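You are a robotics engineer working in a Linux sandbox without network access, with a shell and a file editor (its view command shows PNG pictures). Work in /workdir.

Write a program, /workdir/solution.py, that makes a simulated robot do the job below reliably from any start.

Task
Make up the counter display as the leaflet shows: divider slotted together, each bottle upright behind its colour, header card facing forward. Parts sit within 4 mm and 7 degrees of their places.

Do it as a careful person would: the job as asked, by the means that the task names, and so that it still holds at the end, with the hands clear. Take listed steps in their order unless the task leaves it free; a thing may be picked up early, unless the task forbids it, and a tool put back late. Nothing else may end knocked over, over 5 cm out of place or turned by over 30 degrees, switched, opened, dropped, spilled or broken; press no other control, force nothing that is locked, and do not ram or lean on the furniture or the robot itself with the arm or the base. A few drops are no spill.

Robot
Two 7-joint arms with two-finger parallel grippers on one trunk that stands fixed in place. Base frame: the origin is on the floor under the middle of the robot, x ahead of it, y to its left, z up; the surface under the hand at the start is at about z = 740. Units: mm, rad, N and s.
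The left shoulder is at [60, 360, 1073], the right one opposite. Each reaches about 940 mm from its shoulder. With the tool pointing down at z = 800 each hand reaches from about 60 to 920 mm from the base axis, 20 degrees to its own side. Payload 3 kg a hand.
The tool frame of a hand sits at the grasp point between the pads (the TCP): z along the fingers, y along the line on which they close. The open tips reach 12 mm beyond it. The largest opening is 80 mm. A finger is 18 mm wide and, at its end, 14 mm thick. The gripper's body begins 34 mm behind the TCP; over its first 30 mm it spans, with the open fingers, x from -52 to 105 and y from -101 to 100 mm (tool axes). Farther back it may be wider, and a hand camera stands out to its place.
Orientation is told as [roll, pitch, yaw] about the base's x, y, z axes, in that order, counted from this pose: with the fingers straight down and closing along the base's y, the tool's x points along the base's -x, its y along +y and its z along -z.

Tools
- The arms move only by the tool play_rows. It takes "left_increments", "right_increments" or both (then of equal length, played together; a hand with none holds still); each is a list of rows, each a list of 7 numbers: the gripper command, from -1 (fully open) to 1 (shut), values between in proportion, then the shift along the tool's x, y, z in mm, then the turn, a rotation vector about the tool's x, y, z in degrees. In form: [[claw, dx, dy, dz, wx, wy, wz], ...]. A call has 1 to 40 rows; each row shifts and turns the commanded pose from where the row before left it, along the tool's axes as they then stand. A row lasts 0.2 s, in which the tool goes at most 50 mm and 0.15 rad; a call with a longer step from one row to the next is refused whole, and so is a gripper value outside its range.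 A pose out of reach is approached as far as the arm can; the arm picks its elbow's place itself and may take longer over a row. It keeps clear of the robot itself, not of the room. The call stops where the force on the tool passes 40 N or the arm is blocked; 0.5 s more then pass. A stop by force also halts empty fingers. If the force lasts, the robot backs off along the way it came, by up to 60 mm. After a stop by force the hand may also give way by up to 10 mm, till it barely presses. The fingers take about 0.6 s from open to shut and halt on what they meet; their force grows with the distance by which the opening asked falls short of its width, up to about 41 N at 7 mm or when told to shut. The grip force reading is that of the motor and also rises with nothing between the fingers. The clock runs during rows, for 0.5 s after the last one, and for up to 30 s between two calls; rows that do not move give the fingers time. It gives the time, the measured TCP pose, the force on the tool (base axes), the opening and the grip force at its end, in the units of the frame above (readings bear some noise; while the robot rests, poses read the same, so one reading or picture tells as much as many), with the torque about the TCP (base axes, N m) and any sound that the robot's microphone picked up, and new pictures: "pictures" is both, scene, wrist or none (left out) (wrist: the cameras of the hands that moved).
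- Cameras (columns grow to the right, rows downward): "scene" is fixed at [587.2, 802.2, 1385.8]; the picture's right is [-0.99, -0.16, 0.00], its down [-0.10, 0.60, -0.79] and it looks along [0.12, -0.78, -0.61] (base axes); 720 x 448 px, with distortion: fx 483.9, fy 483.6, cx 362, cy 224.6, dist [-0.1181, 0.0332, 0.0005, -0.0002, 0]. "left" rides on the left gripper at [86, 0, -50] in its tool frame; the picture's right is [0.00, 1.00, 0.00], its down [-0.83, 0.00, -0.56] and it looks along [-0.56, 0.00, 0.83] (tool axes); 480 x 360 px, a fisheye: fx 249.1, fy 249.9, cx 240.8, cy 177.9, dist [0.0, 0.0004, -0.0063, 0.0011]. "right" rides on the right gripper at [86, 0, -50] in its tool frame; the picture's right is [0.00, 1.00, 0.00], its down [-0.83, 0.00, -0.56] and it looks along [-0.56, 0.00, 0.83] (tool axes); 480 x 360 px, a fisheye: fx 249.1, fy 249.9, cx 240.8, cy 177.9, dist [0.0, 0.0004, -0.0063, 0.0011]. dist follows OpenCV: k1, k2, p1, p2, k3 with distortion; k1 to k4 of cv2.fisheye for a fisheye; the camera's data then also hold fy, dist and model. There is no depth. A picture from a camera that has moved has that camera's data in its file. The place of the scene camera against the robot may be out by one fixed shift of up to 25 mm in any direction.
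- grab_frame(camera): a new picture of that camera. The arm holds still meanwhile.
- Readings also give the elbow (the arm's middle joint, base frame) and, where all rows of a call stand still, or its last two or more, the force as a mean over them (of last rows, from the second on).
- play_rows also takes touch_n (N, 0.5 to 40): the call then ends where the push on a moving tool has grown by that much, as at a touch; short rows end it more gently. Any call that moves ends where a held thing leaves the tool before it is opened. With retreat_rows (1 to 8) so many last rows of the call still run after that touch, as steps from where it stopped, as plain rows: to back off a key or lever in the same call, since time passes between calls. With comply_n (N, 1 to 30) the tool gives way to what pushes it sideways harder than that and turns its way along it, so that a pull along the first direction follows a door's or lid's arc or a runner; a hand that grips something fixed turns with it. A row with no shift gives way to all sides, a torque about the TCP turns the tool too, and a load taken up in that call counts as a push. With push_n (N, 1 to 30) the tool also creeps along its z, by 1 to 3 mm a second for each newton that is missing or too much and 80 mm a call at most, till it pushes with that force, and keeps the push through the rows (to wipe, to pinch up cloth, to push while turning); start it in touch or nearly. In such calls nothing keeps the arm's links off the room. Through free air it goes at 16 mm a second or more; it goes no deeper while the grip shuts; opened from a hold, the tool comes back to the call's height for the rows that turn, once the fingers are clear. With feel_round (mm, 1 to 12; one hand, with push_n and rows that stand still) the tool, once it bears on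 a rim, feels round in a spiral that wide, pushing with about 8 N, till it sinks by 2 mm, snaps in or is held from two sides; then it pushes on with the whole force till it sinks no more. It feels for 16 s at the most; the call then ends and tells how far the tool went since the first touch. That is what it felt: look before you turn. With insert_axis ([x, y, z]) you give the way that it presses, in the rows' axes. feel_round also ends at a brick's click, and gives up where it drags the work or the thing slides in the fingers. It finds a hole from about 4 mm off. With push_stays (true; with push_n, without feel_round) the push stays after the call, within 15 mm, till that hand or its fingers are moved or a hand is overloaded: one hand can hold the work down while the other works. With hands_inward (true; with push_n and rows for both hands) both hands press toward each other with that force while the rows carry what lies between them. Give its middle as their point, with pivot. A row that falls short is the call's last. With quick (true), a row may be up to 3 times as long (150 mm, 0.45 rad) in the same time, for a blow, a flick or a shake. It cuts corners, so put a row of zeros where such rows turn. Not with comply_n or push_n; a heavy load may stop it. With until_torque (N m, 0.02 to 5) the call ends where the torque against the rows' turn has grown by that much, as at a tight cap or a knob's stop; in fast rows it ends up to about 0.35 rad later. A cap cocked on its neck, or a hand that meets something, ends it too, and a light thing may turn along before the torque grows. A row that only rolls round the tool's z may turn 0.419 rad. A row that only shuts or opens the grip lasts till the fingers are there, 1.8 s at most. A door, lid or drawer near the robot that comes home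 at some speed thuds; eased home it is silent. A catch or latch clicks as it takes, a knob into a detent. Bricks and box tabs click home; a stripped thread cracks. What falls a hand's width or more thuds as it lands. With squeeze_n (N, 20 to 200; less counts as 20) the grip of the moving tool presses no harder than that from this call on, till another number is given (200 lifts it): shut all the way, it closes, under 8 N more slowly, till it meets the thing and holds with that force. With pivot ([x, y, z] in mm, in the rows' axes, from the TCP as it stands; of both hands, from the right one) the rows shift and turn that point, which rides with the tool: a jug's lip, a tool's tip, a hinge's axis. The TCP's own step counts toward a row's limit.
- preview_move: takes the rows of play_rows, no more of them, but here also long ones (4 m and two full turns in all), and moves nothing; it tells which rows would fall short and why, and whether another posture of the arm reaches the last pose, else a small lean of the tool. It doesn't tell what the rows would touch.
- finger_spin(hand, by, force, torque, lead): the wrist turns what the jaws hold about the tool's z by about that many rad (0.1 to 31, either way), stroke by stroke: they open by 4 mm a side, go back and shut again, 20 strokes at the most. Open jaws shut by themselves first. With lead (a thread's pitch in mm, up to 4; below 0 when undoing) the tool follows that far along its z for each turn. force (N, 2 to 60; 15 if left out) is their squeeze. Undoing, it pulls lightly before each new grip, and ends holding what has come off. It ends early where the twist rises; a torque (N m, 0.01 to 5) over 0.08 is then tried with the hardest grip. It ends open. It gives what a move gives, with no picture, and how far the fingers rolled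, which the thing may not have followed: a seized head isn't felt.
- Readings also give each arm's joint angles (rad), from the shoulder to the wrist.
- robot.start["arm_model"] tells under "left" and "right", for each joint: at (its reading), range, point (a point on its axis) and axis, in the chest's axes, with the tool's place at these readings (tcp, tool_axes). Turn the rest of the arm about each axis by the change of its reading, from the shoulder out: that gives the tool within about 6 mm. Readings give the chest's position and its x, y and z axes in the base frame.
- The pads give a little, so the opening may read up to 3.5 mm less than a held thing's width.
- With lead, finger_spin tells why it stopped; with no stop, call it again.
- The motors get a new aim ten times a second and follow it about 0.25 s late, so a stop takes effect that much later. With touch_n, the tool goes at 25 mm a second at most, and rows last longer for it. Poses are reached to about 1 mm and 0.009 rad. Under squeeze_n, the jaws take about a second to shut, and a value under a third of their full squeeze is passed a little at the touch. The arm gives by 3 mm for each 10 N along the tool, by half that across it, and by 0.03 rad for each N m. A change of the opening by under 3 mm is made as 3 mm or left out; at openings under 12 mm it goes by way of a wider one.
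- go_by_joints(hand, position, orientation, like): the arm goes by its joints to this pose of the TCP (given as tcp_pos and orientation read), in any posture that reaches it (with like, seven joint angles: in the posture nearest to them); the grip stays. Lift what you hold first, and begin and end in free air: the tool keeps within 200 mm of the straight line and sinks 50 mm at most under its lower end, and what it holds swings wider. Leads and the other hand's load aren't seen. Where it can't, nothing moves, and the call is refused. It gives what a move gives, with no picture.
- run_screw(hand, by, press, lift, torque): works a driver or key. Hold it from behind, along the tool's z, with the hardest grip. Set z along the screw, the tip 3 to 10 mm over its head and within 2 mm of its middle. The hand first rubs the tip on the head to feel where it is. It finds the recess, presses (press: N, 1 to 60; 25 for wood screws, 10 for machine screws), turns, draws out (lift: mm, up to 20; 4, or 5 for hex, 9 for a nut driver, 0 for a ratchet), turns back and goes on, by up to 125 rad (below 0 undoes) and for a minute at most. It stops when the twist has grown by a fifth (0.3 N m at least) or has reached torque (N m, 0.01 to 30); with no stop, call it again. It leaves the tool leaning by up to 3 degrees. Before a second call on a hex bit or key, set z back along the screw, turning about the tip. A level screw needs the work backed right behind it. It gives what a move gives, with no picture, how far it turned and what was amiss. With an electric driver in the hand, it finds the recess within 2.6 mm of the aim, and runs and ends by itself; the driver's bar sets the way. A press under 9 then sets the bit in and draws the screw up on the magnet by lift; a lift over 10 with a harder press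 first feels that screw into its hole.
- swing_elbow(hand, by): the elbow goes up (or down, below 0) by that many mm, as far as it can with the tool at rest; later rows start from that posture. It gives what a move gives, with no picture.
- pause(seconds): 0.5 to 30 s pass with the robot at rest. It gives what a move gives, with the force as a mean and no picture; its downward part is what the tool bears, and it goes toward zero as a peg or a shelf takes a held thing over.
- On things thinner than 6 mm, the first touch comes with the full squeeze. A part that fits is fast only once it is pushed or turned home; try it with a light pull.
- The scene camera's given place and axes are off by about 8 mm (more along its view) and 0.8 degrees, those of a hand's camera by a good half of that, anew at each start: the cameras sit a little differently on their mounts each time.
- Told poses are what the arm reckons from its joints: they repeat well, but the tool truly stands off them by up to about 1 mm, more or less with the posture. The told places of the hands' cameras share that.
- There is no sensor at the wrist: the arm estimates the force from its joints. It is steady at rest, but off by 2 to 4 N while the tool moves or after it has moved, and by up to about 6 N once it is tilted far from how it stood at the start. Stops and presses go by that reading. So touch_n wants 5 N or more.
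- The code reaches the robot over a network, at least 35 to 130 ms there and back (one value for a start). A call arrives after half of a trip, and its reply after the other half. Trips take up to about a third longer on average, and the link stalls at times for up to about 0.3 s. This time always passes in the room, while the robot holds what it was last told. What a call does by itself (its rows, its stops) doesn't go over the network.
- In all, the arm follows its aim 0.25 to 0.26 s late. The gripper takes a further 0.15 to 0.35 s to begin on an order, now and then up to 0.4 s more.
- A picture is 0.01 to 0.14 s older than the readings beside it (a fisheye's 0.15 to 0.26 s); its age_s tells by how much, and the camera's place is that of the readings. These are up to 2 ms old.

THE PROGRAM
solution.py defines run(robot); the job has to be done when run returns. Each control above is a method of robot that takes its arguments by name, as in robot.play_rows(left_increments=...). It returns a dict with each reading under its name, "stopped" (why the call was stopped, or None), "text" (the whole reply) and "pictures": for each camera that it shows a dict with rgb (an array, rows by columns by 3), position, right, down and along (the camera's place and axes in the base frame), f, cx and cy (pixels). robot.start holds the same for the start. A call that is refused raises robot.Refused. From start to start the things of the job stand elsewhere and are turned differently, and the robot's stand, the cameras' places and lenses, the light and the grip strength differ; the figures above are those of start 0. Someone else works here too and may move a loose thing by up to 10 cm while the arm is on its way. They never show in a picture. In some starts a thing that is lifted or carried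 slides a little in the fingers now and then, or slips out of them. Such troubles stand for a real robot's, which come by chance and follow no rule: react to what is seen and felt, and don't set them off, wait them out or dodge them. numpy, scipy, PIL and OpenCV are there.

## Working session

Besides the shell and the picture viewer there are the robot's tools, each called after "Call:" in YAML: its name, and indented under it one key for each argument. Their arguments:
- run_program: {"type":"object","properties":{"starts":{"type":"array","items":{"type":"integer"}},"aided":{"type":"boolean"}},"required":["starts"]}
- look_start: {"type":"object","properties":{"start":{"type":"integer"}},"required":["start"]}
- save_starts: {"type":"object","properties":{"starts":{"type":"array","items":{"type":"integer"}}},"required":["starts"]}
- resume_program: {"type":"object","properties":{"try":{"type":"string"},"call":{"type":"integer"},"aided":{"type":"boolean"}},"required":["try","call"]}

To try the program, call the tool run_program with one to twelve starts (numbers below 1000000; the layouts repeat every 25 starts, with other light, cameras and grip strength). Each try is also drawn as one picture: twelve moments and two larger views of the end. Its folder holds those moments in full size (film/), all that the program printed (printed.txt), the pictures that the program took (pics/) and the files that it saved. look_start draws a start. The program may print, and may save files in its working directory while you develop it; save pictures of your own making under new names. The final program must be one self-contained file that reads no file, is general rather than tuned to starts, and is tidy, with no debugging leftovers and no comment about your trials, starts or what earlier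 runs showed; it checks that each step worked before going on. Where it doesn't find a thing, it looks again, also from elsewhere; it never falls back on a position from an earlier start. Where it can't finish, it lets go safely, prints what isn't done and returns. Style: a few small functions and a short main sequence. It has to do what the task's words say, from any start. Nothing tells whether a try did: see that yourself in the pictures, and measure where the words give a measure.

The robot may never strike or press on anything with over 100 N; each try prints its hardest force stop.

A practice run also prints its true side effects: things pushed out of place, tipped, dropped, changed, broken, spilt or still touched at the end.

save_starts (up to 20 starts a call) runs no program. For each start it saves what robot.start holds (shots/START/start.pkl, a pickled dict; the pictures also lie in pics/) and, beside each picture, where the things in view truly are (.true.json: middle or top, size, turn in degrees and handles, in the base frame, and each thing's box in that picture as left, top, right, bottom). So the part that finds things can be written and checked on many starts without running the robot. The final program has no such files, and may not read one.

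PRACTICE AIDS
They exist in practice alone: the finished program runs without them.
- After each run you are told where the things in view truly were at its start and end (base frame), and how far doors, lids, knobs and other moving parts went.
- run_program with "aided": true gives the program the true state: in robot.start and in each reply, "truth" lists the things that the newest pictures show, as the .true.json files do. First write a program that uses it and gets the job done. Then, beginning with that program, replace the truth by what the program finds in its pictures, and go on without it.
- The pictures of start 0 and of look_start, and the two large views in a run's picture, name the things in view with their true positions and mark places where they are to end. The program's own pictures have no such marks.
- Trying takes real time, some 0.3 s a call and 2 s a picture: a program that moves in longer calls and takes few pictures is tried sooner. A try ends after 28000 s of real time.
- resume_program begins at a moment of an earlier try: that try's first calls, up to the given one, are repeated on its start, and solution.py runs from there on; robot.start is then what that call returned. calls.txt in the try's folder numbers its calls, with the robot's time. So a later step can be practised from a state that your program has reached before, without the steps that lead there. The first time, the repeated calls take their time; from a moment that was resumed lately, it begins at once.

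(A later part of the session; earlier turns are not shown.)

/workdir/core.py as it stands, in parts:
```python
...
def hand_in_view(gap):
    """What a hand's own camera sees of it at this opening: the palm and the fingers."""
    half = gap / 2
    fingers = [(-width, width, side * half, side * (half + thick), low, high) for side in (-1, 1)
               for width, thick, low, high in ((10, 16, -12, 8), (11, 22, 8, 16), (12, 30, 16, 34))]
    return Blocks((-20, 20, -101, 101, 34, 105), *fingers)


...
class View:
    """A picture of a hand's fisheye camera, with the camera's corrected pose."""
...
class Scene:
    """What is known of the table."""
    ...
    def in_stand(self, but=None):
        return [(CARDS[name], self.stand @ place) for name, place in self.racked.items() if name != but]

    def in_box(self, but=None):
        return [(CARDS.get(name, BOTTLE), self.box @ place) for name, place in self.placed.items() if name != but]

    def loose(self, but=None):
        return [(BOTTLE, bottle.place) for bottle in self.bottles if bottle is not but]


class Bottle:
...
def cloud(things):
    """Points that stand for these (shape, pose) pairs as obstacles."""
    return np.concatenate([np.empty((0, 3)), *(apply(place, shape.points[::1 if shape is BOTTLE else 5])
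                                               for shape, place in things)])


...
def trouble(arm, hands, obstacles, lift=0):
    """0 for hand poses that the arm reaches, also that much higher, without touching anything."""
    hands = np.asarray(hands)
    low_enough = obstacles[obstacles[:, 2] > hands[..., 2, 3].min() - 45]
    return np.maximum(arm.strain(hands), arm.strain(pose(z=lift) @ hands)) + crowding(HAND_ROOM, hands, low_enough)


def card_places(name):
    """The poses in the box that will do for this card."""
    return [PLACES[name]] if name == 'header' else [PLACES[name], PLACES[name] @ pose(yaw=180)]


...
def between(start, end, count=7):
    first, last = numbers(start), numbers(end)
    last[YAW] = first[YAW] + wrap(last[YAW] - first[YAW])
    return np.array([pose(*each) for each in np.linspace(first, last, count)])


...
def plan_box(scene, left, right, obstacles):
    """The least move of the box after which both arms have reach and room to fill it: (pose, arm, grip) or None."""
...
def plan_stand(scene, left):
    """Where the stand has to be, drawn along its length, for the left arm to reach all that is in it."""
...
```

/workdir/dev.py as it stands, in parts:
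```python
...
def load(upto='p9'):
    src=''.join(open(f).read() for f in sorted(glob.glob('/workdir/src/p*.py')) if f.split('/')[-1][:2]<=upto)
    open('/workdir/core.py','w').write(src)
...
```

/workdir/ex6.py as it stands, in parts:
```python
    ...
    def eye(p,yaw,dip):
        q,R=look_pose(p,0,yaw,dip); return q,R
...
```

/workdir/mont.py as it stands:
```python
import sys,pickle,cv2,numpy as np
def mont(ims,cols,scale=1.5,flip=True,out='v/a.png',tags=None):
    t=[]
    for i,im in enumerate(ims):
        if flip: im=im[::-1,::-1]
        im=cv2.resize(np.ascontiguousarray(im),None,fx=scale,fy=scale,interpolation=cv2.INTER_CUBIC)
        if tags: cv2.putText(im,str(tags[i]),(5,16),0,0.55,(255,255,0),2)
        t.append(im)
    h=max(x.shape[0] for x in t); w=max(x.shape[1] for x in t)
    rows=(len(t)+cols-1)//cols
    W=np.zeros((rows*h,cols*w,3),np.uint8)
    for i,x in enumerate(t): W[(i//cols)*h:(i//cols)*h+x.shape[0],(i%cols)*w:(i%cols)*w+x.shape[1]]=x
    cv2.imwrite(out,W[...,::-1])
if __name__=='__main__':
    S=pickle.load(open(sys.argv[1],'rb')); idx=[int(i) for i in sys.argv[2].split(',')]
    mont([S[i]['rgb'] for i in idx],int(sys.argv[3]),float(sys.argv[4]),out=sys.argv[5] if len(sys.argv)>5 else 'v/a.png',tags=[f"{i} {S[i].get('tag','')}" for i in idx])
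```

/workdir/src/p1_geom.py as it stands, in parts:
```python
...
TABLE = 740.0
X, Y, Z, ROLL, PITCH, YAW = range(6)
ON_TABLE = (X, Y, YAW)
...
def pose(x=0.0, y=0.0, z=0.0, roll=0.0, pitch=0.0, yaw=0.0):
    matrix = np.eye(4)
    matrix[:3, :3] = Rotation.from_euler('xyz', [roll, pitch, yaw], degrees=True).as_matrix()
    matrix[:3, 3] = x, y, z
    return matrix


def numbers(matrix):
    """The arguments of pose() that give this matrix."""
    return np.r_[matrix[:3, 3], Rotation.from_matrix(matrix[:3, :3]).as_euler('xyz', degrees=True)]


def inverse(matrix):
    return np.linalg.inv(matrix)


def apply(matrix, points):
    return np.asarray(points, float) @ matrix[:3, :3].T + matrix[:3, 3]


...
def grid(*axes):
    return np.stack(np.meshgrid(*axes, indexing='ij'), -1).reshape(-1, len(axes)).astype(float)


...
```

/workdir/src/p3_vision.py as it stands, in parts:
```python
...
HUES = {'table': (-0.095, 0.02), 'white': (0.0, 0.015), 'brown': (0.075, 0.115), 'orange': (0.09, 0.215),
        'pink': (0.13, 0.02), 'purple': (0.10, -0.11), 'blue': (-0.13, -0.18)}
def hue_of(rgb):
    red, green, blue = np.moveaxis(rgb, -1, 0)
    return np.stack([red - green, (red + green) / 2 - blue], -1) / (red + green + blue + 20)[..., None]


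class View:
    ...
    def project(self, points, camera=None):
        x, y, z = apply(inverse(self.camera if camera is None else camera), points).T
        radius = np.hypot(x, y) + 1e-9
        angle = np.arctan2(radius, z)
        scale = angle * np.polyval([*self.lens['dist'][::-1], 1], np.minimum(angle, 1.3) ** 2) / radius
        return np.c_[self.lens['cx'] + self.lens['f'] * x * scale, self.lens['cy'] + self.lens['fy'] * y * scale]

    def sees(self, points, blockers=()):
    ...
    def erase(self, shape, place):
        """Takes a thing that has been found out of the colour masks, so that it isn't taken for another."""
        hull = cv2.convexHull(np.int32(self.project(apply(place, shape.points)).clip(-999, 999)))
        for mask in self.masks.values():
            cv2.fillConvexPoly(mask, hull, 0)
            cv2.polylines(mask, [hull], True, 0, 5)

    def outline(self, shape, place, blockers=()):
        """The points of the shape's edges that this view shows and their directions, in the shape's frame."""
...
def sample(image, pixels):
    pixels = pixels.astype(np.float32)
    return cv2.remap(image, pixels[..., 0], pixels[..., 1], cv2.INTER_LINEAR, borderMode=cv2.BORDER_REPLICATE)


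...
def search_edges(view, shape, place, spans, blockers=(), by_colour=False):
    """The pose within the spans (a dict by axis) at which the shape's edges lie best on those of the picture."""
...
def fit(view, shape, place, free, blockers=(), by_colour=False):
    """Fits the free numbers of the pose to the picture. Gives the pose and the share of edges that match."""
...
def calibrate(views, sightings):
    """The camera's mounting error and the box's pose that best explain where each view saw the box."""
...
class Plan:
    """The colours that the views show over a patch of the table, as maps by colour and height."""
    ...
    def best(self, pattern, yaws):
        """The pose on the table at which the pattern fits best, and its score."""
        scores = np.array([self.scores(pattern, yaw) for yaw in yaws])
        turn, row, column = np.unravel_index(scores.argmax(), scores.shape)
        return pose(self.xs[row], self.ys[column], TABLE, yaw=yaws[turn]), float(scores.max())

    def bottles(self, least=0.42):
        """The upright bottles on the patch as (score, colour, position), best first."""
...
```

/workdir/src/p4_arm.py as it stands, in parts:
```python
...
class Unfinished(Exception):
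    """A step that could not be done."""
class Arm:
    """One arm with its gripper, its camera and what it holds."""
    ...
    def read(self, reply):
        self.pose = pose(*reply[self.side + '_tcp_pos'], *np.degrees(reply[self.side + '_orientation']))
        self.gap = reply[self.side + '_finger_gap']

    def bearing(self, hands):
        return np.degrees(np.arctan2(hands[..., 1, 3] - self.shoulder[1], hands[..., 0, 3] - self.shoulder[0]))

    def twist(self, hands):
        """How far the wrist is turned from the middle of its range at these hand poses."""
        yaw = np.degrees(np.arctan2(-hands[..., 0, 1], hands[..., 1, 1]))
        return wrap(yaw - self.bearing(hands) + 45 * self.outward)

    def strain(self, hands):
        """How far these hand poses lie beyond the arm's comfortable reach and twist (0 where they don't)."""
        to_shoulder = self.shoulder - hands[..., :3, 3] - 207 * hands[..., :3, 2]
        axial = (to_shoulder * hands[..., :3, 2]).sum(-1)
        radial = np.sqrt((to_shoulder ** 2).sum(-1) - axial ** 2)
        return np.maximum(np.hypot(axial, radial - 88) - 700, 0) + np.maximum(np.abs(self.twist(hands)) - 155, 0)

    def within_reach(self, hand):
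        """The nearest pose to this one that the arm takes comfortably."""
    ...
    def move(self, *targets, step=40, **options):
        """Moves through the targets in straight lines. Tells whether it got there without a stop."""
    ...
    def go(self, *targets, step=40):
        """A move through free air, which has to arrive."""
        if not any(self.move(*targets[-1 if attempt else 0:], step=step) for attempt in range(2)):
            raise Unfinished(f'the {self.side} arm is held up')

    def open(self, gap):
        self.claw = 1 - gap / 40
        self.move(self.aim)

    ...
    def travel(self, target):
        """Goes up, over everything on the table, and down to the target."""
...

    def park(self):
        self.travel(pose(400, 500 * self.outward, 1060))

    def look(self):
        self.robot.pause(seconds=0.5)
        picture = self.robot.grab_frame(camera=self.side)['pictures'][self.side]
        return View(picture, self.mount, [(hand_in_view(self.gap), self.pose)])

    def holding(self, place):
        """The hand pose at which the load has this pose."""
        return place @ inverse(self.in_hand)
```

```bash
cd /workdir; python - <<'E'
import re
s=open('src/p1_geom.py').read()
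s+='''class Group:
    """Several (shape, pose) pairs that move as one."""

    def __init__(self, *things):
        self.things = [(shape, place, inverse(place)) for shape, place in things]
        self.points = np.concatenate([apply(place, shape.points) for shape, place in things])

    def hides(self, eye, points, *margin):
        return np.any([shape.hides(apply(back, eye), apply(back, points), *margin) for shape, _, back in self.things], 0)

    def outline(self, eye):
        outlines = [(place, *shape.outline(apply(back, eye))) for shape, place, back in self.things]
        points = np.concatenate([apply(place, points) for place, points, _ in outlines])
        tangents = np.concatenate([tangents @ place[:3, :3].T for place, _, tangents in outlines])
        seen = ~self.hides(eye, points)
        return points[seen], tangents[seen]


'''
open('src/p1_geom.py','w').write(s)
s=open('src/p3_vision.py').read()
s=s.replace('''            cv2.polylines(mask, [hull], True, 0, 5)
''','''            cv2.polylines(mask, [hull], True, 0, 5)
        self.blockers.append((shape, place))
''')
open('src/p3_vision.py','w').write(s)
E
cat > src/p6_find.py <<'E'
# ---------------------------------------------------------------- finding things

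def over(arm, place, height, turn=0):
    """A pose from which the arm's camera looks down on this place."""
    return arm.within_reach(pose(*place[:2, 3], height, yaw=numbers(place)[YAW] + turn))


def locate(view, shape, place, blockers, free=ON_TABLE):
    """Fits a yellow or brown thing that stands near this pose. Gives the pose and the quality of the fit."""
    place = search_edges(view, shape, place, {X: 14, Y: 14, YAW: 4}, blockers, by_colour=True)
    place, outline_quality = fit(view, shape, place, free, blockers, by_colour=True)
    place, quality = fit(view, shape, place, free, blockers)
    return place, quality, outline_quality


def look_round(arm):
    """Views that cover the arm's half of the table."""
    views = []
    for x, y in ((480, 330), (720, 330), (720, 100), (480, 100)):
        arm.travel(pose(x, y * arm.outward, 1080))
        views.append(arm.look())
    return views


def whole_table(views):
    return Plan(views, (280, -640), (1060, 660), 5)


def survey(left, right, scene):
    """Finds the stand, the box and the bottles, and calibrates both cameras on the box."""
    right.park()
    views = {left: look_round(left)}
    left.park()
    views[right] = look_round(right)
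    all_views = views[left] + views[right]
    scene.stand, score = whole_table(all_views).best(STAND_PATTERN, np.arange(-180, 180, 4))
    log('stand', numbers(scene.stand), score)  #D
    if score < 0.35:
        raise Unfinished('the stand is not in sight')
    for view, thing in itertools.product(all_views, [(STAND, scene.stand), *scene.in_stand()]):
        view.erase(*thing)
    scene.box, score = whole_table(all_views).best(BOX_PATTERN, np.arange(0, 180, 4))
    log('box', numbers(scene.box), score)  #D
    if score < 0.35:
        raise Unfinished('the box is not in sight')
    for view in all_views:
        view.erase(BOX, scene.box)
    scene.bottles = [Bottle(*found[1:]) for found in whole_table(all_views).bottles()]
    for arm, other in ((right, left), (left, right)):
        other.park()
        calibrate_camera(arm, scene)
        for view in views[arm]:
            view.camera = view.told @ arm.mount
    scene.bottles = [Bottle(*found[1:]) for found in whole_table(all_views).bottles()]
    log('bottles', whole_table(all_views).bottles(0.25))  #D


def calibrate_camera(arm, scene):
    """Looks at the box from four sides to learn how the camera sits, and which side of the box is its front."""
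    views = []
    for turn, side, height in ((100, 35, 940), (35, -35, 1000), (-35, 35, 940), (-100, -35, 1000)):
        hand = pose(*scene.box[:2, 3], height, yaw=arm.bearing(scene.box) + turn * arm.outward) @ pose(y=side)
        arm.travel(arm.within_reach(hand))
        views.append(arm.look())
    blockers = scene.in_stand() + scene.loose()
    ways = [[locate(view, BOX, scene.box @ pose(yaw=turn), blockers, range(6)) for view in views] for turn in (0, 180)]
    log('ways', np.array([[each[1:] for each in way] for way in ways]).reshape(2, -1))  #D
    sightings = max(ways, key=lambda way: sum(each[2] for each in way))
    arm.mount, scene.box, error = calibrate(views, [each[0] for each in sightings])
    log('mount', numbers(arm.mount), 'box', numbers(scene.box), error)  #D


def find_box(arm, scene):
    """Measures the box from where the hand is. Gives the view."""
    view = arm.look()
    blockers = scene.in_box() + scene.in_stand() + scene.loose() + arm.carried()
    place, quality, outline_quality = locate(view, BOX, scene.box, blockers)
    log('find_box', numbers(place)[[0, 1, 5]], 'moved', numbers(inverse(scene.box) @ place)[[0, 1, 5]], quality, outline_quality)  #D
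    scene.box = place
    return view


def find_stand(arm, scene):
    """Measures the stand from where the hand is. Gives the view."""
    view = arm.look()
    shape = Group((STAND, pose()), *((CARDS[name], place) for name, place in scene.racked.items() if name != 'header'))
    blockers = [thing for thing in scene.in_stand() if thing[0] is HEADER] + arm.carried()
    place, quality, outline_quality = locate(view, shape, scene.stand, blockers)
    log('find_stand', numbers(place)[[0, 1, 5]], 'moved', numbers(inverse(scene.stand) @ place)[[0, 1, 5]], quality, outline_quality)  #D
    scene.stand = place
    return view


def find_card(arm, scene, name):
    """Measures a card in the stand. Gives its pose."""
    shape, place = CARDS[name], scene.stand @ scene.racked[name]
    arm.travel(over(arm, place @ pose(-20 if shape is HEADER else 10, -15), 1030 if shape is HEADER else 945, 45))
    view = find_stand(arm, scene)
    blockers = [(STAND, scene.stand), *scene.in_stand(but=name)]
    place = search_edges(view, shape, scene.stand @ scene.racked[name], {X: 8, ROLL: 3}, blockers)
    place, quality = fit(view, shape, place, (X, Y, ROLL), blockers)
    scene.racked[name] = inverse(scene.stand) @ place
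    log('find_card', name, numbers(scene.racked[name]), quality)  #D
    return place


def read_labels(arms, scene):
    """The colours on the box's front, from its -x end."""
    patches = [grid(x + np.arange(-12, 13, 3), [-50.5], np.arange(33, 42, 2)) for x in COLUMNS]
    hues = [np.empty((0, 2))] * len(patches)
    for turn in (0, 35, -35, 60, -60):
        hand = scene.box @ pose(y=-50, yaw=90 + turn) @ pose(-60, 0, 200)
        arm, other = sorted(arms, key=lambda arm: arm.strain(hand))
        other.park()
        arm.travel(arm.within_reach(hand))
        view = find_box(arm, scene)
        for index, patch in enumerate(patches):
            points = apply(scene.box, patch - (0, 1, 0))
            points = points[view.sees(points, [(BOX, scene.box), *scene.in_stand(), *scene.loose()])]
            if len(points):
                hues[index] = np.r_[hues[index], hue_of(sample(view.smooth, view.project(points)[None])[0])]
        if min(map(len, hues)) > 15:
            seen = [np.median(each, axis=0) for each in hues]
            log('labels', np.array(seen).ravel() * 100)  #D
            return min(itertools.permutations(COLOURS),
                       key=lambda order: np.square(np.subtract(seen, [HUES[colour] for colour in order])).sum())
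    raise Unfinished("the colours on the box can't be read")


def find_bottle(arm, scene, bottle):
    """Measures a loose bottle from above. Tells whether it is still there."""
    arm.travel(over(arm, bottle.place @ pose(yaw=arm.bearing(bottle.place)), 920))
    view = arm.look()
    xy = bottle.place[:2, 3]
    near = [position for _, colour, position in Plan([view], xy - 70, xy + 70, 2).bottles(0.25)
            if colour == bottle.colour and np.linalg.norm(position - xy) < 20]
    log('find_bottle', bottle.colour, xy, Plan([view], xy - 70, xy + 70, 2).bottles(0.2))  #D
    if not near:
        return False
    blockers = scene.loose(but=bottle)
    place = search_edges(view, BOTTLE, pose(*near[0], TABLE), {X: 8, Y: 8}, blockers)
    bottle.place, quality = fit(view, BOTTLE, place, (X, Y), blockers)
    log('   at', bottle.place[:2, 3], quality)  #D
    return quality > 0.4


E
cat > src/p7_job.py <<'E'
# ---------------------------------------------------------------- handling

def close_on(arm, hand, gap, thickness, clearance):
    """Comes down along the fingers onto this pose and grips. Tells whether something that thick is held."""
    arm.open(gap)
    arm.travel(hand @ pose(z=clearance))
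    if arm.move(hand, step=10, touch_n=8):
        arm.open(0)
        if abs(arm.gap - thickness + 1.2) < 2.6 and arm.gap > 1:
            return True
        arm.open(gap)
    arm.go(hand @ pose(z=clearance), step=15)
    return False


def let_go(arm, gap, clearance):
    arm.open(gap)
    arm.load = None
    arm.go(arm.aim @ pose(z=clearance), step=12)


def slide(arm, start, end, grip, thickness):
    """Slides a thing over the table by this grip on it."""
    if not close_on(arm, start @ grip, 22, thickness, 35):
        return False
    arrived = arm.move(*(between(start, end)[1:] @ grip), step=14)
    let_go(arm, 22, 35)
    return arrived


def make_room(left, right, scene):
    """Slides the stand and the box to where the arms can work on them."""
    find_card(left, scene, 'short strip 1')
    scene.stand_home, stand = scene.stand, plan_stand(scene, left)
    racked = [(STAND, pose()), (HEADER, HEADER_ASIDE), *((CARDS[name], place) for name, place in scene.racked.items())]
    obstacles = cloud([*scene.loose(), *((shape, base @ place) for shape, place in racked for base in (scene.stand, stand))])
    plan = plan_box(scene, left, right, obstacles)
    if plan:
        goal, arm, grip = plan
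        (right if arm is left else left).park()
        arm.travel(over(arm, scene.box, 940, numbers(grip)[YAW]))
        find_box(arm, scene)
        slide(arm, scene.box, goal, grip, 3)
        scene.box = goal
        arm.travel(over(arm, scene.box, 940, numbers(grip)[YAW]))
        find_box(arm, scene)
    right.park()
    if not np.allclose(stand, scene.stand):
        find_card(left, scene, 'short strip 1')
        slide(left, scene.stand, stand, pose(0, SLOTS[0], 48), 3)
        scene.stand = stand


def take_card(arm, scene, name):
    shape = CARDS[name]
    for _ in range(3):
        place = find_card(arm, scene, name)
        if close_on(arm, place @ GRIPS[shape], 22, 3, 35):
            arm.load, arm.in_hand = shape, inverse(arm.pose) @ place
            log('in_hand', numbers(arm.in_hand))  #D
            return place
    raise Unfinished(f"the {name} can't be gripped")


def header_aside(arm, scene):
    place = take_card(arm, scene, 'header')
    arm.in_hand = inverse(GRIPS[HEADER])
    upright = scene.stand @ pose(0, SLOTS[4], 9.5)
    aside = scene.stand @ HEADER_ASIDE @ pose(roll=-1)
    arm.move(arm.holding(upright), arm.holding(upright @ pose(-80)), arm.holding(aside @ pose(z=0.5)), step=8)
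    let_go(arm, 22, 35)
    scene.racked['header'] = HEADER_ASIDE @ pose(roll=-2)


def check_card(arm, view):
    """Measures how the held card sits between the fingers."""
    place, quality = fit(view, arm.load, arm.pose @ arm.in_hand, (Y, ROLL, YAW))
    log('check_card', numbers(inverse(arm.pose) @ place), quality)  #D
    arm.in_hand = inverse(arm.pose) @ place


def leading(arm, place, shift, height, pitch):
    """The hand pose at which the load's leading lower corner is this far off its place, the load pitched about it."""
    corner = pose(arm.load.half_length)
    return arm.holding(place @ corner @ pose(shift, 0, height, pitch=pitch) @ inverse(corner))


def put_strip(arm, scene, name):
    shape = CARDS[name]
    take_card(arm, scene, name)
    arm.go(arm.aim @ pose(z=30), step=10)
    del scene.racked[name]
    obstacles = cloud(scene.in_stand() + scene.loose())
    local = min(card_places(name), key=lambda place: trouble(arm, scene.box @ place @ GRIPS[shape], obstacles, 120)
                + abs(arm.twist(scene.box @ place @ GRIPS[shape])) / 1000)
    rim = RIM - FLOOR
    arm.travel(arm.holding(scene.box @ local @ pose(z=80)))
    check_card(arm, find_box(arm, scene))
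    if shape is SHORT:
        local = pose(*numbers(scene.placed['long strip'] @ inverse(PLACES['long strip']) @ local)[:2], FLOOR, yaw=numbers(local)[YAW])
    place = scene.box @ local
    pitch, dip, inset, overshoot = (4, 8, 2.5, 1.7) if shape is LONG else (5, 4, 1.2, 1.5)
    arm.go(leading(arm, place, -inset, rim + (8 if shape is LONG else 18), pitch), step=15)
    snap(arm)  #D
    ok = arm.move(leading(arm, place, -inset, rim - dip, pitch), step=4, touch_n=5)
    snap(arm)  #D
    ok = ok and arm.move(leading(arm, place, overshoot - 0.5, rim - dip, pitch), leading(arm, place, overshoot - 1, rim - dip, 0),
                         leading(arm, place, 0.3, 1, 0), step=4, touch_n=6)
    snap(arm)  #D
    arm.move(leading(arm, place, 0.3, -3, 0), step=1, touch_n=5)
    log('seated', numbers(inverse(place) @ arm.pose @ arm.in_hand))  #D
    snap(arm)  #D
    arm.open(7)
    snap(arm)  #D
    let_go(arm, 7, 35)
    arm.open(80)
    scene.placed[name] = local
    arm.travel(over(arm, scene.box, 920, numbers(local)[YAW] + (45 if arm.twist(arm.aim) < 0 else -45)))
    view = find_box(arm, scene)
    blockers = [(BOX, scene.box), *scene.in_box(but=name)]
    seen = search_edges(view, shape, scene.box @ local, {X: 3, Y: 4}, blockers)
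    seen, quality = fit(view, shape, seen, (X, Y, YAW), blockers)
    log('placed', name, numbers(inverse(scene.box @ local) @ seen), quality)  #D
    scene.placed[name] = inverse(scene.box) @ seen


def run(robot):
    left, right, scene = Arm(robot, 'left'), Arm(robot, 'right'), Scene()
    survey(left, right, scene)
    make_room(left, right, scene)
    scene.labels = read_labels((left, right), scene)
    log(scene.labels)  #D
    right.park()
    header_aside(left, scene)
    for name in ('long strip', 'short strip 1', 'short strip 2', 'short strip 3'):
        put_strip(left, scene, name)
E
python - <<'E'
s=open('/workdir/src/p4_arm.py').read()
s=s.replace('''    def park(self):
        self.travel(pose(400, 500 * self.outward, 1060))
''','''    def park(self):
        aside = pose(400, 500 * self.outward, 1060)
        if np.linalg.norm((self.pose - aside)[:3, 3]) > 10:
            self.travel(aside)
''')
s=s.replace('''    def holding(self, place):''','''    def carried(self):
        return [(self.load, self.pose @ self.in_hand)] if self.load else []

    def holding(self, place):''')
open('/workdir/src/p4_arm.py','w').write(s)
E
cat > harness.txt <<'E'

# ======== dev harness
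import pickle as _pickle, traceback as _tb, time as _time
np.set_printoptions(suppress=True, linewidth=250, precision=2)
_LOG = []
_REC = None
def _fmt(a):
    if isinstance(a, (float, np.floating)): return '%.2f' % a
    if isinstance(a, np.ndarray): return '[' + ' '.join('%.1f' % v if abs(v) >= 1 or a.ndim == 1 and len(a) in (2, 3, 6) else '%.2f' % v for v in a.ravel()) + ']'
    if isinstance(a, (list, tuple)): return '(' + ' '.join(_fmt(v) for v in a) + ')'
    return str(a)
def log(*a):
    _LOG.append('%d %s' % (len(_REC.calls) if _REC else 0, ' '.join(_fmt(v) for v in a)))
def snap(arm):
    arm.look()
    log('snap')
def _pack(reply):
    r = dict(reply); r.pop('text', None) if not r.get('stopped') else None
    r['pictures'] = {k: {**p, 'rgb': cv2.imencode('.png', p['rgb'], [cv2.IMWRITE_PNG_COMPRESSION, 1])[1].tobytes()} for k, p in (r.get('pictures') or {}).items()}
    return r
def _unpack(r):
    r = dict(r)
    r['pictures'] = {k: {**p, 'rgb': cv2.imdecode(np.frombuffer(p['rgb'], np.uint8), 1)} for k, p in r['pictures'].items()}
    return r
class _End(BaseException):
    pass
class _Recorder:
    def __init__(self, robot, old=None, upto=0):
        self.robot, self.old, self.upto, self.calls = robot, old, upto, []
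        self.Refused = robot.Refused if robot else type('Refused', (Exception,), {})
        self.start = _unpack(old['start']) if old else robot.start
    def __getattr__(self, name):
        def call(**kw):
            n = len(self.calls)
            if n < self.upto:
                c = self.old['calls'][n]
                assert c[0] == name, (n, c[0], name)
                self.calls.append(c)
                reply = _unpack(c[2])
            else:
                if self.robot is None: raise _End()
                reply = getattr(self.robot, name)(**kw)
                self.calls.append((name, kw, _pack(reply)))
            if 'ound' in reply.get('text', '') and 'sound' in reply.get('text', '').lower(): log('SOUND', [l for l in reply['text'].split('\n') if 'sound' in l.lower()])
            return reply
        return call
_run = run
def run(robot):
    global _REC
    old = _pickle.load(open(_REPLAY[0], 'rb')) if _REPLAY else None
    _REC = _Recorder(robot, old, _REPLAY[1] if _REPLAY else 0)
    t0 = _time.process_time()
    try:
        _run(_REC)
    except Exception:
        log(_tb.format_exc()); print(_tb.format_exc()[-300:])
    finally:
        log('cpu', _time.process_time() - t0)
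        open('log.txt', 'w').write('\n'.join(_LOG) + '\n')
        _pickle.dump({'start': _pack(_REC.start), 'calls': _REC.calls}, open('rec.pkl', 'wb'))
E
cat > build.py <<'E'
import sys,glob
src=''.join(open(f).read() for f in sorted(glob.glob('/workdir/src/p*.py')))
rp=(f'/workdir/runs/{sys.argv[1]}/rec.pkl',int(sys.argv[2])) if len(sys.argv)>2 else None
open('/workdir/solution.py','w').write(src+open('/workdir/harness.txt').read()+f'_REPLAY = {rp!r}\n')
compile(open('/workdir/solution.py').read(),'s','exec')
E
python build.py; python -c "import solution"
```

```text
(no output)
```

Call:
run_program:
  starts: [0]
  aided: true

```text
start 0: the program ran to its end; ended at 334 s after 258 calls; force stops 0; side effects: none; picture: runs/011_start0/film.png
truly, at the start (base frame, mm): counter box middle [808.0, 113.0, 771.0], turned -12.0 degrees; long divider strip middle [765.0, 358.0, 777.0], turned -76.0 degrees; short divider strip middle [605.0, 318.0, 777.0], turned -76.0 degrees; short divider strip middle [659.0, 332.0, 777.0], turned -76.0 degrees; short divider strip middle [712.0, 345.0, 777.0], turned -76.0 degrees; header card middle [817.0, 371.0, 833.0], turned -76.0 degrees; blue display bottle middle [670.0, -41.0, 797.0], turned -144.0 degrees; white display bottle middle [588.0, -137.0, 797.0], turned -75.0 degrees; pink display bottle middle [623.0, -311.0, 797.0], turned -90.0 degrees; orange display bottle middle [734.0, -136.0, 797.0], turned -116.0 degrees; blue display bottle middle [740.0, -295.0, 797.0], turned -93.0 degrees; white display bottle middle [889.0, -102.0, 797.0], turned -61.0 degrees; orange display bottle middle [860.0, -213.0, 797.0], turned -103.0 degrees; pink display bottle middle [904.0, -302.0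, 797.0], turned -80.0 degrees; purple display bottle middle [725.0, -232.0, 797.0], turned -67.0 degrees; strip stand middle [712.0, 345.0, 752.0], turned -76.0 degrees
truly, at the end (base frame, mm): counter box middle [660.0, 84.0, 771.0], turned -42.0 degrees; long divider strip middle [667.0, 91.0, 745.0], turned 138.0 degrees; short divider strip middle [660.0, 71.0, 792.0], turned -152.0 degrees; short divider strip middle [682.0, 58.0, 793.0], turned -106.0 degrees; short divider strip middle [622.0, 112.0, 801.0], turned 48.0 degrees; header card middle [802.0, 456.0, 830.0], turned -75.0 degrees; blue display bottle middle [670.0, -41.0, 797.0], turned -144.0 degrees; white display bottle middle [588.0, -137.0, 797.0], turned -75.0 degrees; pink display bottle middle [623.0, -311.0, 797.0], turned -90.0 degrees; orange display bottle middle [734.0, -136.0, 797.0], turned -116.0 degrees; blue display bottle middle [740.0, -295.0, 797.0], turned -93.0 degrees; white display bottle middle [889.0, -102.0, 797.0], turned -61.0 degrees; orange display bottle middle [860.0, -213.0, 797.0], turned -103.0 degrees; pink display bottle middle [904.0, -302.0, 797.0], turned -80.0 degrees; strip stand middle [717.0, 346.0, 752.0], turned -75.0 degrees; purple display bottle middle [725.0, -232.0, 797.0], turned -67.0 degrees
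```

```bash
cd /workdir; cut -c1-190 runs/011_start0/log.txt | grep -v '^[0-9]*   [lr] .* $' | head -90
```

```text
26 stand [710.0 350.0 740.0 0.0 0.0 -76.0] 0.74
26 box [810.0 120.0 740.0 0.0 0.0 168.0] 0.65
42 ways [0.70 0.83 0.69 0.72 0.55 0.65 0.57 0.66 0.89 0.95 0.94 0.99 0.90 0.98 0.91 0.95]
42 mount [2.1 -0.7 -1.6 0.3 -0.5 0.1] box [807.7 112.9 740.0 0.0 0.0 -13.0] 0.20
59 ways [0.95 0.96 0.84 0.95 0.76 0.91 0.78 0.93 0.55 0.69 0.57 0.74 0.53 0.74 0.53 0.62]
59 mount [0.8 -1.5 4.4 -0.3 -0.5 0.2] box [809.7 113.1 740.0 0.0 0.0 -12.4] 0.19
59 bottles ((0.75 pink [620.0 -310.0]) (0.69 purple [725.0 -235.0]) (0.67 blue [670.0 -40.0]) (0.67 orange [735.0 -135.0]) (0.66 pink [905.0 -305.0]) (0.63 orange [860.0 -215.0]) (0.63 blue 
63 find_stand [713.5 345.3 -76.2] moved [5.4 2.3 -0.2] 0.86 0.78
63 find_card short strip 1 [1.2 -109.6 8.0 0.4 0.0 0.0] 0.93
63 plan 0.00 0.00 0.00 215.70
63 plan -80.00 -40.00 0.00 78.70
63 plan -80.00 -50.00 0.00 77.60
63 plan -90.00 -30.00 0.00 75.00
63 plan -90.00 -40.00 0.00 69.90
63 plan -80.00 -40.00 -15.00 68.10
63 plan -90.00 -50.00 0.00 64.80
63 plan -80.00 -50.00 -15.00 64.10
63 plan -100.00 -40.00 0.00 61.40
63 plan -90.00 -60.00 0.00 59.90
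63 plan -90.00 -40.00 -15.00 59.50
63 plan -100.00 -50.00 0.00 56.30
63 plan -80.00 -40.00 -30.00 55.00
63 plan -90.00 -50.00 -15.00 54.60
63 plan -70.00 -60.00 -30.00 54.00
63 plan -100.00 -60.00 0.00 53.40
63 plan -110.00 -40.00 0.00 52.90
63 plan -80.00 -50.00 -30.00 49.80
63 plan -110.00 -50.00 0.00 47.80
63 plan -90.00 -40.00 -30.00 46.00
63 plan -80.00 -60.00 -30.00 45.20
63 plan -120.00 -40.00 0.00 44.50
63 plan -90.00 -50.00 -30.00 41.10
63 plan -120.00 -50.00 0.00 39.30
63 plan -100.00 -40.00 -30.00 37.20
63 plan -90.00 -60.00 -30.00 36.40
63 plan -100.00 -50.00 -30.00 32.40
63 plan -130.00 -50.00 0.00 30.90
63 plan -110.00 -40.00 -30.00 28.60
63 plan -110.00 -50.00 -30.00 27.70
63 plan -100.00 -70.00 -30.00 27.10
63 plan -120.00 -30.00 -30.00 25.00
63 plan -140.00 -50.00 0.00 23.40
63 plan -110.00 -60.00 -30.00 23.00
63 plan -140.00 -60.00 0.00 21.20
63 plan -120.00 -50.00 -30.00 19.10
63 plan -140.00 -40.00 -15.00 17.90
63 plan -150.00 -50.00 0.00 17.20
63 plan -130.00 -40.00 -30.00 15.40
63 plan -150.00 -60.00 0.00 12.90
63 plan -160.00 -40.00 0.00 11.20
63 plan -160.00 -50.00 0.00 9.80
63 plan -140.00 -40.00 -30.00 7.30
63 plan -160.00 -60.00 0.00 4.50
63 plan -170.00 -40.00 0.00 3.00
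63 plan -150.00 -30.00 -30.00 0.00
68 find_box [809.5 113.1 -12.4] moved [-0.2 -0.0 -0.0] 0.91 0.72
82 find_box [660.6 83.4 -42.4] moved [0.4 0.8 0.1] 0.90 0.88
87 find_box [660.3 83.6 -42.4] moved [-0.4 -0.0 -0.1] 0.90 0.96
87 labels [23.0 7.4 1.3 4.6 21.4 26.7 -10.5 -19.3]
87 (pink white orange blue)
91 find_stand [713.9 345.3 -76.0] moved [0.1 0.4 0.2] 0.85 0.86
91 find_card header [0.3 109.6 8.0 1.3 0.0 0.0] 0.98
96 in_hand [40.0 0.1 -155.1 0.1 -0.0 -0.1]
104 find_stand [714.1 345.7 -75.9] moved [-0.3 0.3 0.1] 0.89 0.84
104 find_card long strip [0.1 55.0 8.0 0.1 0.0 0.0] 0.93
110 in_hand [-55.9 -0.6 -46.4 0.1 -0.2 -0.1]
116 find_box [661.0 83.6 -42.4] moved [0.6 0.5 -0.0] 0.96 0.85
116 check_card [-55.8 1.1 -46.4 1.9 -0.2 -0.7] 0.28
119 snap
122 snap
125 snap
126   l [616.3 118.2 787.2 -1.9 0.2 138.3] e [-0.0 -0.5 3.1 0.3 0.0 0.0] g 3.00 F (1.10 1.20 -0.30) stopped in row 4 (left hand): the force on the tool changed by as much as was asked; the c
126 seated [0.3 -0.2 0.2 0.3 0.0 0.0]
128 snap
131 snap
139 find_box [661.0 83.8 -42.4] moved [-0.2 0.1 0.0] 0.83 0.78
139 placed long strip [1.8 -2.9 0.0 0.0 0.0 -0.2] 0.31
144 find_stand [715.5 346.2 -75.7] moved [-0.2 1.5 0.2] 0.88 0.80
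144 find_card short strip 1 [1.1 -109.9 8.0 0.2 0.0 0.0] 0.94
150 in_hand [-20.8 -0.4 -46.9 -0.0 -0.1 0.1]
156 find_box [660.9 84.0 -42.3] moved [-0.2 0.1 0.1] 0.92 0.75
156 check_card [-20.8 0.3 -46.9 0.0 -0.1 1.0] 0.56
159 snap
162 snap
163   l [644.4 69.6 791.9 -0.0 0.1 -133.3] e [3.0 0.2 42.4 -0.3 2.4 0.0] g 3.00 F (-0.40 1.90 1.30) stopped in row 4 (left hand): the force on the tool changed by as much as was asked; the c
165 snap
166   l [644.1 69.2 794.8 -0.1 0.5 -133.3] e [2.0 0.3 39.7 -0.2 1.4 0.1] g 3.00 F (-1.40 0.80 2.00) stopped in row 5 (left hand): the force on the tool changed by as much as was asked; the c
166 seated [1.6 0.2 44.3 -0.2 1.8 0.1]
168 snap
171 snap
```

View /workdir/runs/011_start0/film.png

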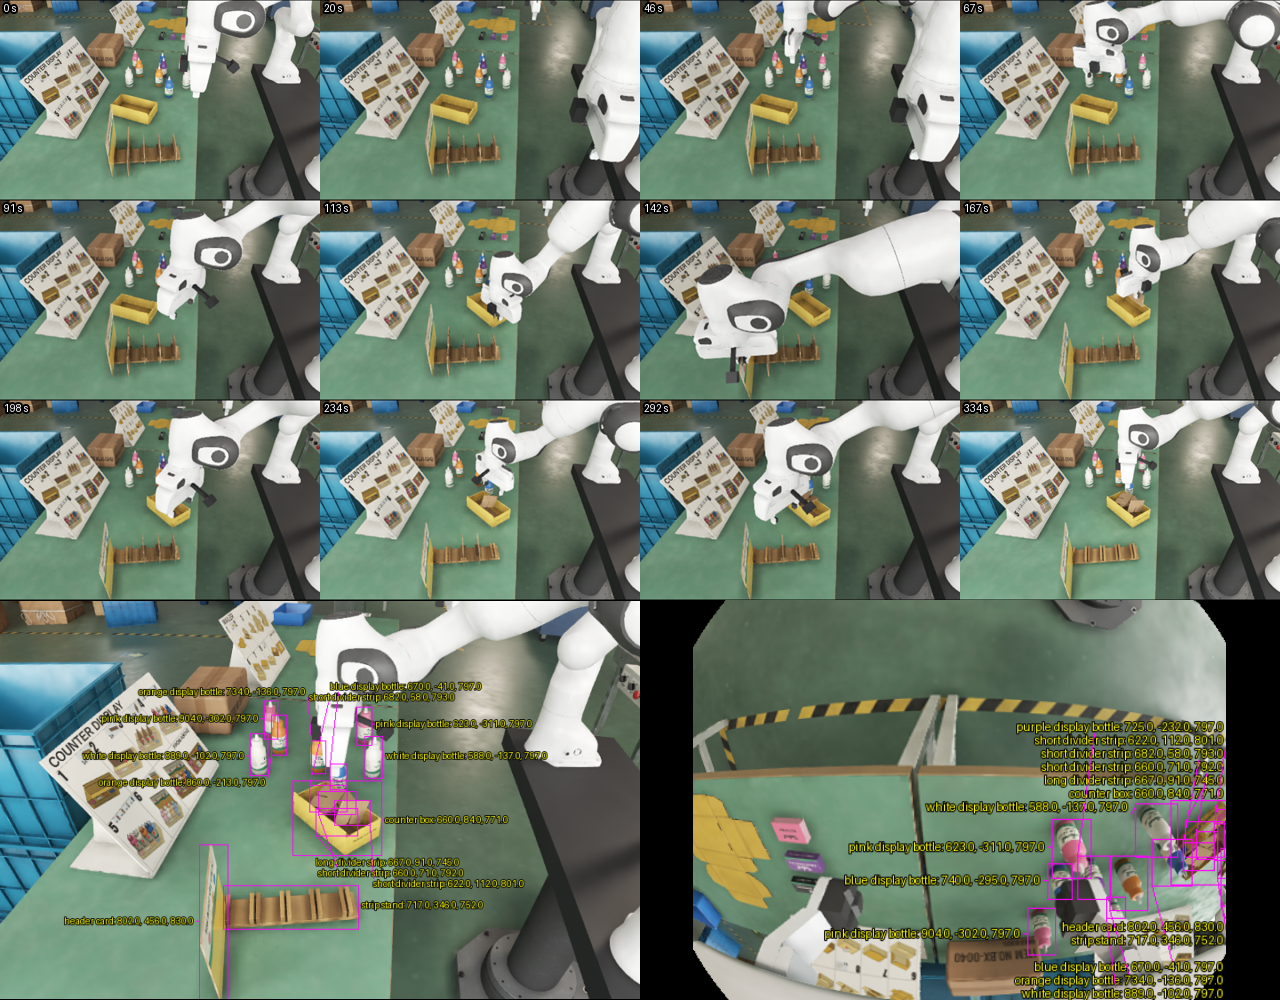

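```bash
cd /workdir; cat > rp.py <<'E'
"""offline replay helpers"""
import sys,glob,pickle,types,numpy as np,cv2
from mont import mont
def module(src=None):
    src=src or ''.join(open(f).read() for f in sorted(glob.glob('/workdir/src/p*.py')))+open('/workdir/harness.txt').read()+'_REPLAY=None\n'
    m=types.ModuleType('sol'); exec(compile(src,'sol','exec'),m.__dict__); return m
M=module()
globals().update({k:v for k,v in M.__dict__.items() if not k.startswith('__')})
def rundir(r): return sorted(glob.glob(f'/workdir/runs/{r}*'))[0]
_c={}
def rec(r):
    if r not in _c: _c.clear(); _c[r]=pickle.load(open(rundir(r)+'/rec.pkl','rb'))
    return _c[r]
def mounts(r):
    out=[]
    for l in open(rundir(r)+'/log.txt'):
        if ' mount [' in l: out.append(pose(*map(float,l.split('[')[1].split(']')[0].split())))
    return dict(zip(('right','left'),out))
def hand(r,n,side):
    for c in rec(r)['calls'][:n][::-1]:
        if side+'_tcp_pos' in c[2]: return pose(*c[2][side+'_tcp_pos'],*np.degrees(c[2][side+'_orientation'])),c[2][side+'_finger_gap']
def view(r,n):
    """view of call n (1-based, a grab_frame)"""
    c=rec(r)['calls'][n-1]; assert c[0]=='grab_frame',c[0]
    side=c[1]['camera']; H,g=hand(r,n,side)
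    v=View(M._unpack(c[2])['pictures'][side],mounts(r).get(side,np.eye(4)),[(hand_in_view(g),H)]); v.hand=H; v.gap=g; v.truth=c[2].get('truth'); v.side=side; v.n=n
    return v
def frames(r,a=0,b=9999): return [i+1 for i,c in enumerate(rec(r)['calls']) if c[0]=='grab_frame' and a<=i+1<=b]
def overlay(v,items,scale=3,crop=True,blockers=(),pad=15,draw=True):
    im=cv2.resize(v.rgb.astype(np.uint8),None,fx=scale,fy=scale,interpolation=cv2.INTER_CUBIC); al=[]
    for k,(sh,pl) in enumerate(items):
        p,_=v.outline(sh,pl,blockers)
        if not len(p): continue
        uv=(v.project(apply(pl,p))+0.5)*scale-0.5; al.append(uv)
        if draw:
          for u in uv: cv2.circle(im,(int(u[0]*16),int(u[1]*16)),16,[(255,0,0),(0,255,255),(255,0,255)][k%3],-1,cv2.LINE_AA,4)
    if crop and al:
        al=np.concatenate(al); a=np.maximum(al.min(0)-pad*scale,0).astype(int); b=(al.max(0)+pad*scale).astype(int); im=im[a[1]:b[1],a[0]:b[0]]
    return im
def show(r,ns,cols=3,scale=1,crop=None):
    ims=[view(r,n).rgb.astype(np.uint8) for n in ns]
    if crop: ims=[im[crop[1]:crop[3],crop[0]:crop[2]] for im in ims]
    mont(ims,cols,scale,True,'/workdir/v/a.png',ns)
def truth(r,n,key):
    return [(t['name'],t['centre'],t['yaw'],t['tilt']) for t in rec(r)['calls'][n-1][2].get('truth') or [] if key in t['name']]
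if __name__=='__main__':
    a=sys.argv; ns=[int(x) for x in a[2].split(',')] if '-' not in a[2] else frames(a[1],*map(int,a[2].split('-')))
    show(a[1],ns,int(a[3]) if len(a)>3 else 3,float(a[4]) if len(a)>4 else 1,list(map(int,a[5].split(','))) if len(a)>5 else None)
E
python rp.py 011 116-139 4 1.3 120,0,360,360; python -c "
from rp import *
for n in frames('011',116,139): print(n,truth('011',n,'long'),truth('011',n,'box'))"
```

```text
116 [('long divider strip', [657.0, 81.0, 853.0], 138.0, 0)] [('counter box', [659.0, 84.0, 771.0], -42.0, 0)]
119 [('long divider strip', [659.0, 81.0, 834.0], 138.0, 5)] [('counter box', [659.0, 84.0, 771.0], -42.0, 0)]
122 [('long divider strip', [658.0, 82.0, 817.0], 138.0, 5)] [('counter box', [659.0, 84.0, 771.0], -42.0, 0)]
125 [('long divider strip', [658.0, 82.0, 774.0], 138.0, 2)] [('counter box', [659.0, 84.0, 771.0], -42.0, 0)]
128 [('long divider strip', [658.0, 82.0, 773.0], 138.0, 2)] [('counter box', [659.0, 84.0, 771.0], -42.0, 0)]
131 [('long divider strip', [657.0, 81.0, 773.0], 138.0, 4)] [('counter box', [659.0, 84.0, 771.0], -42.0, 0)]
139 [('long divider strip', [667.0, 92.0, 745.0], 138.0, 90)] [('counter box', [659.0, 84.0, 771.0], -42.0, 0)]
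```

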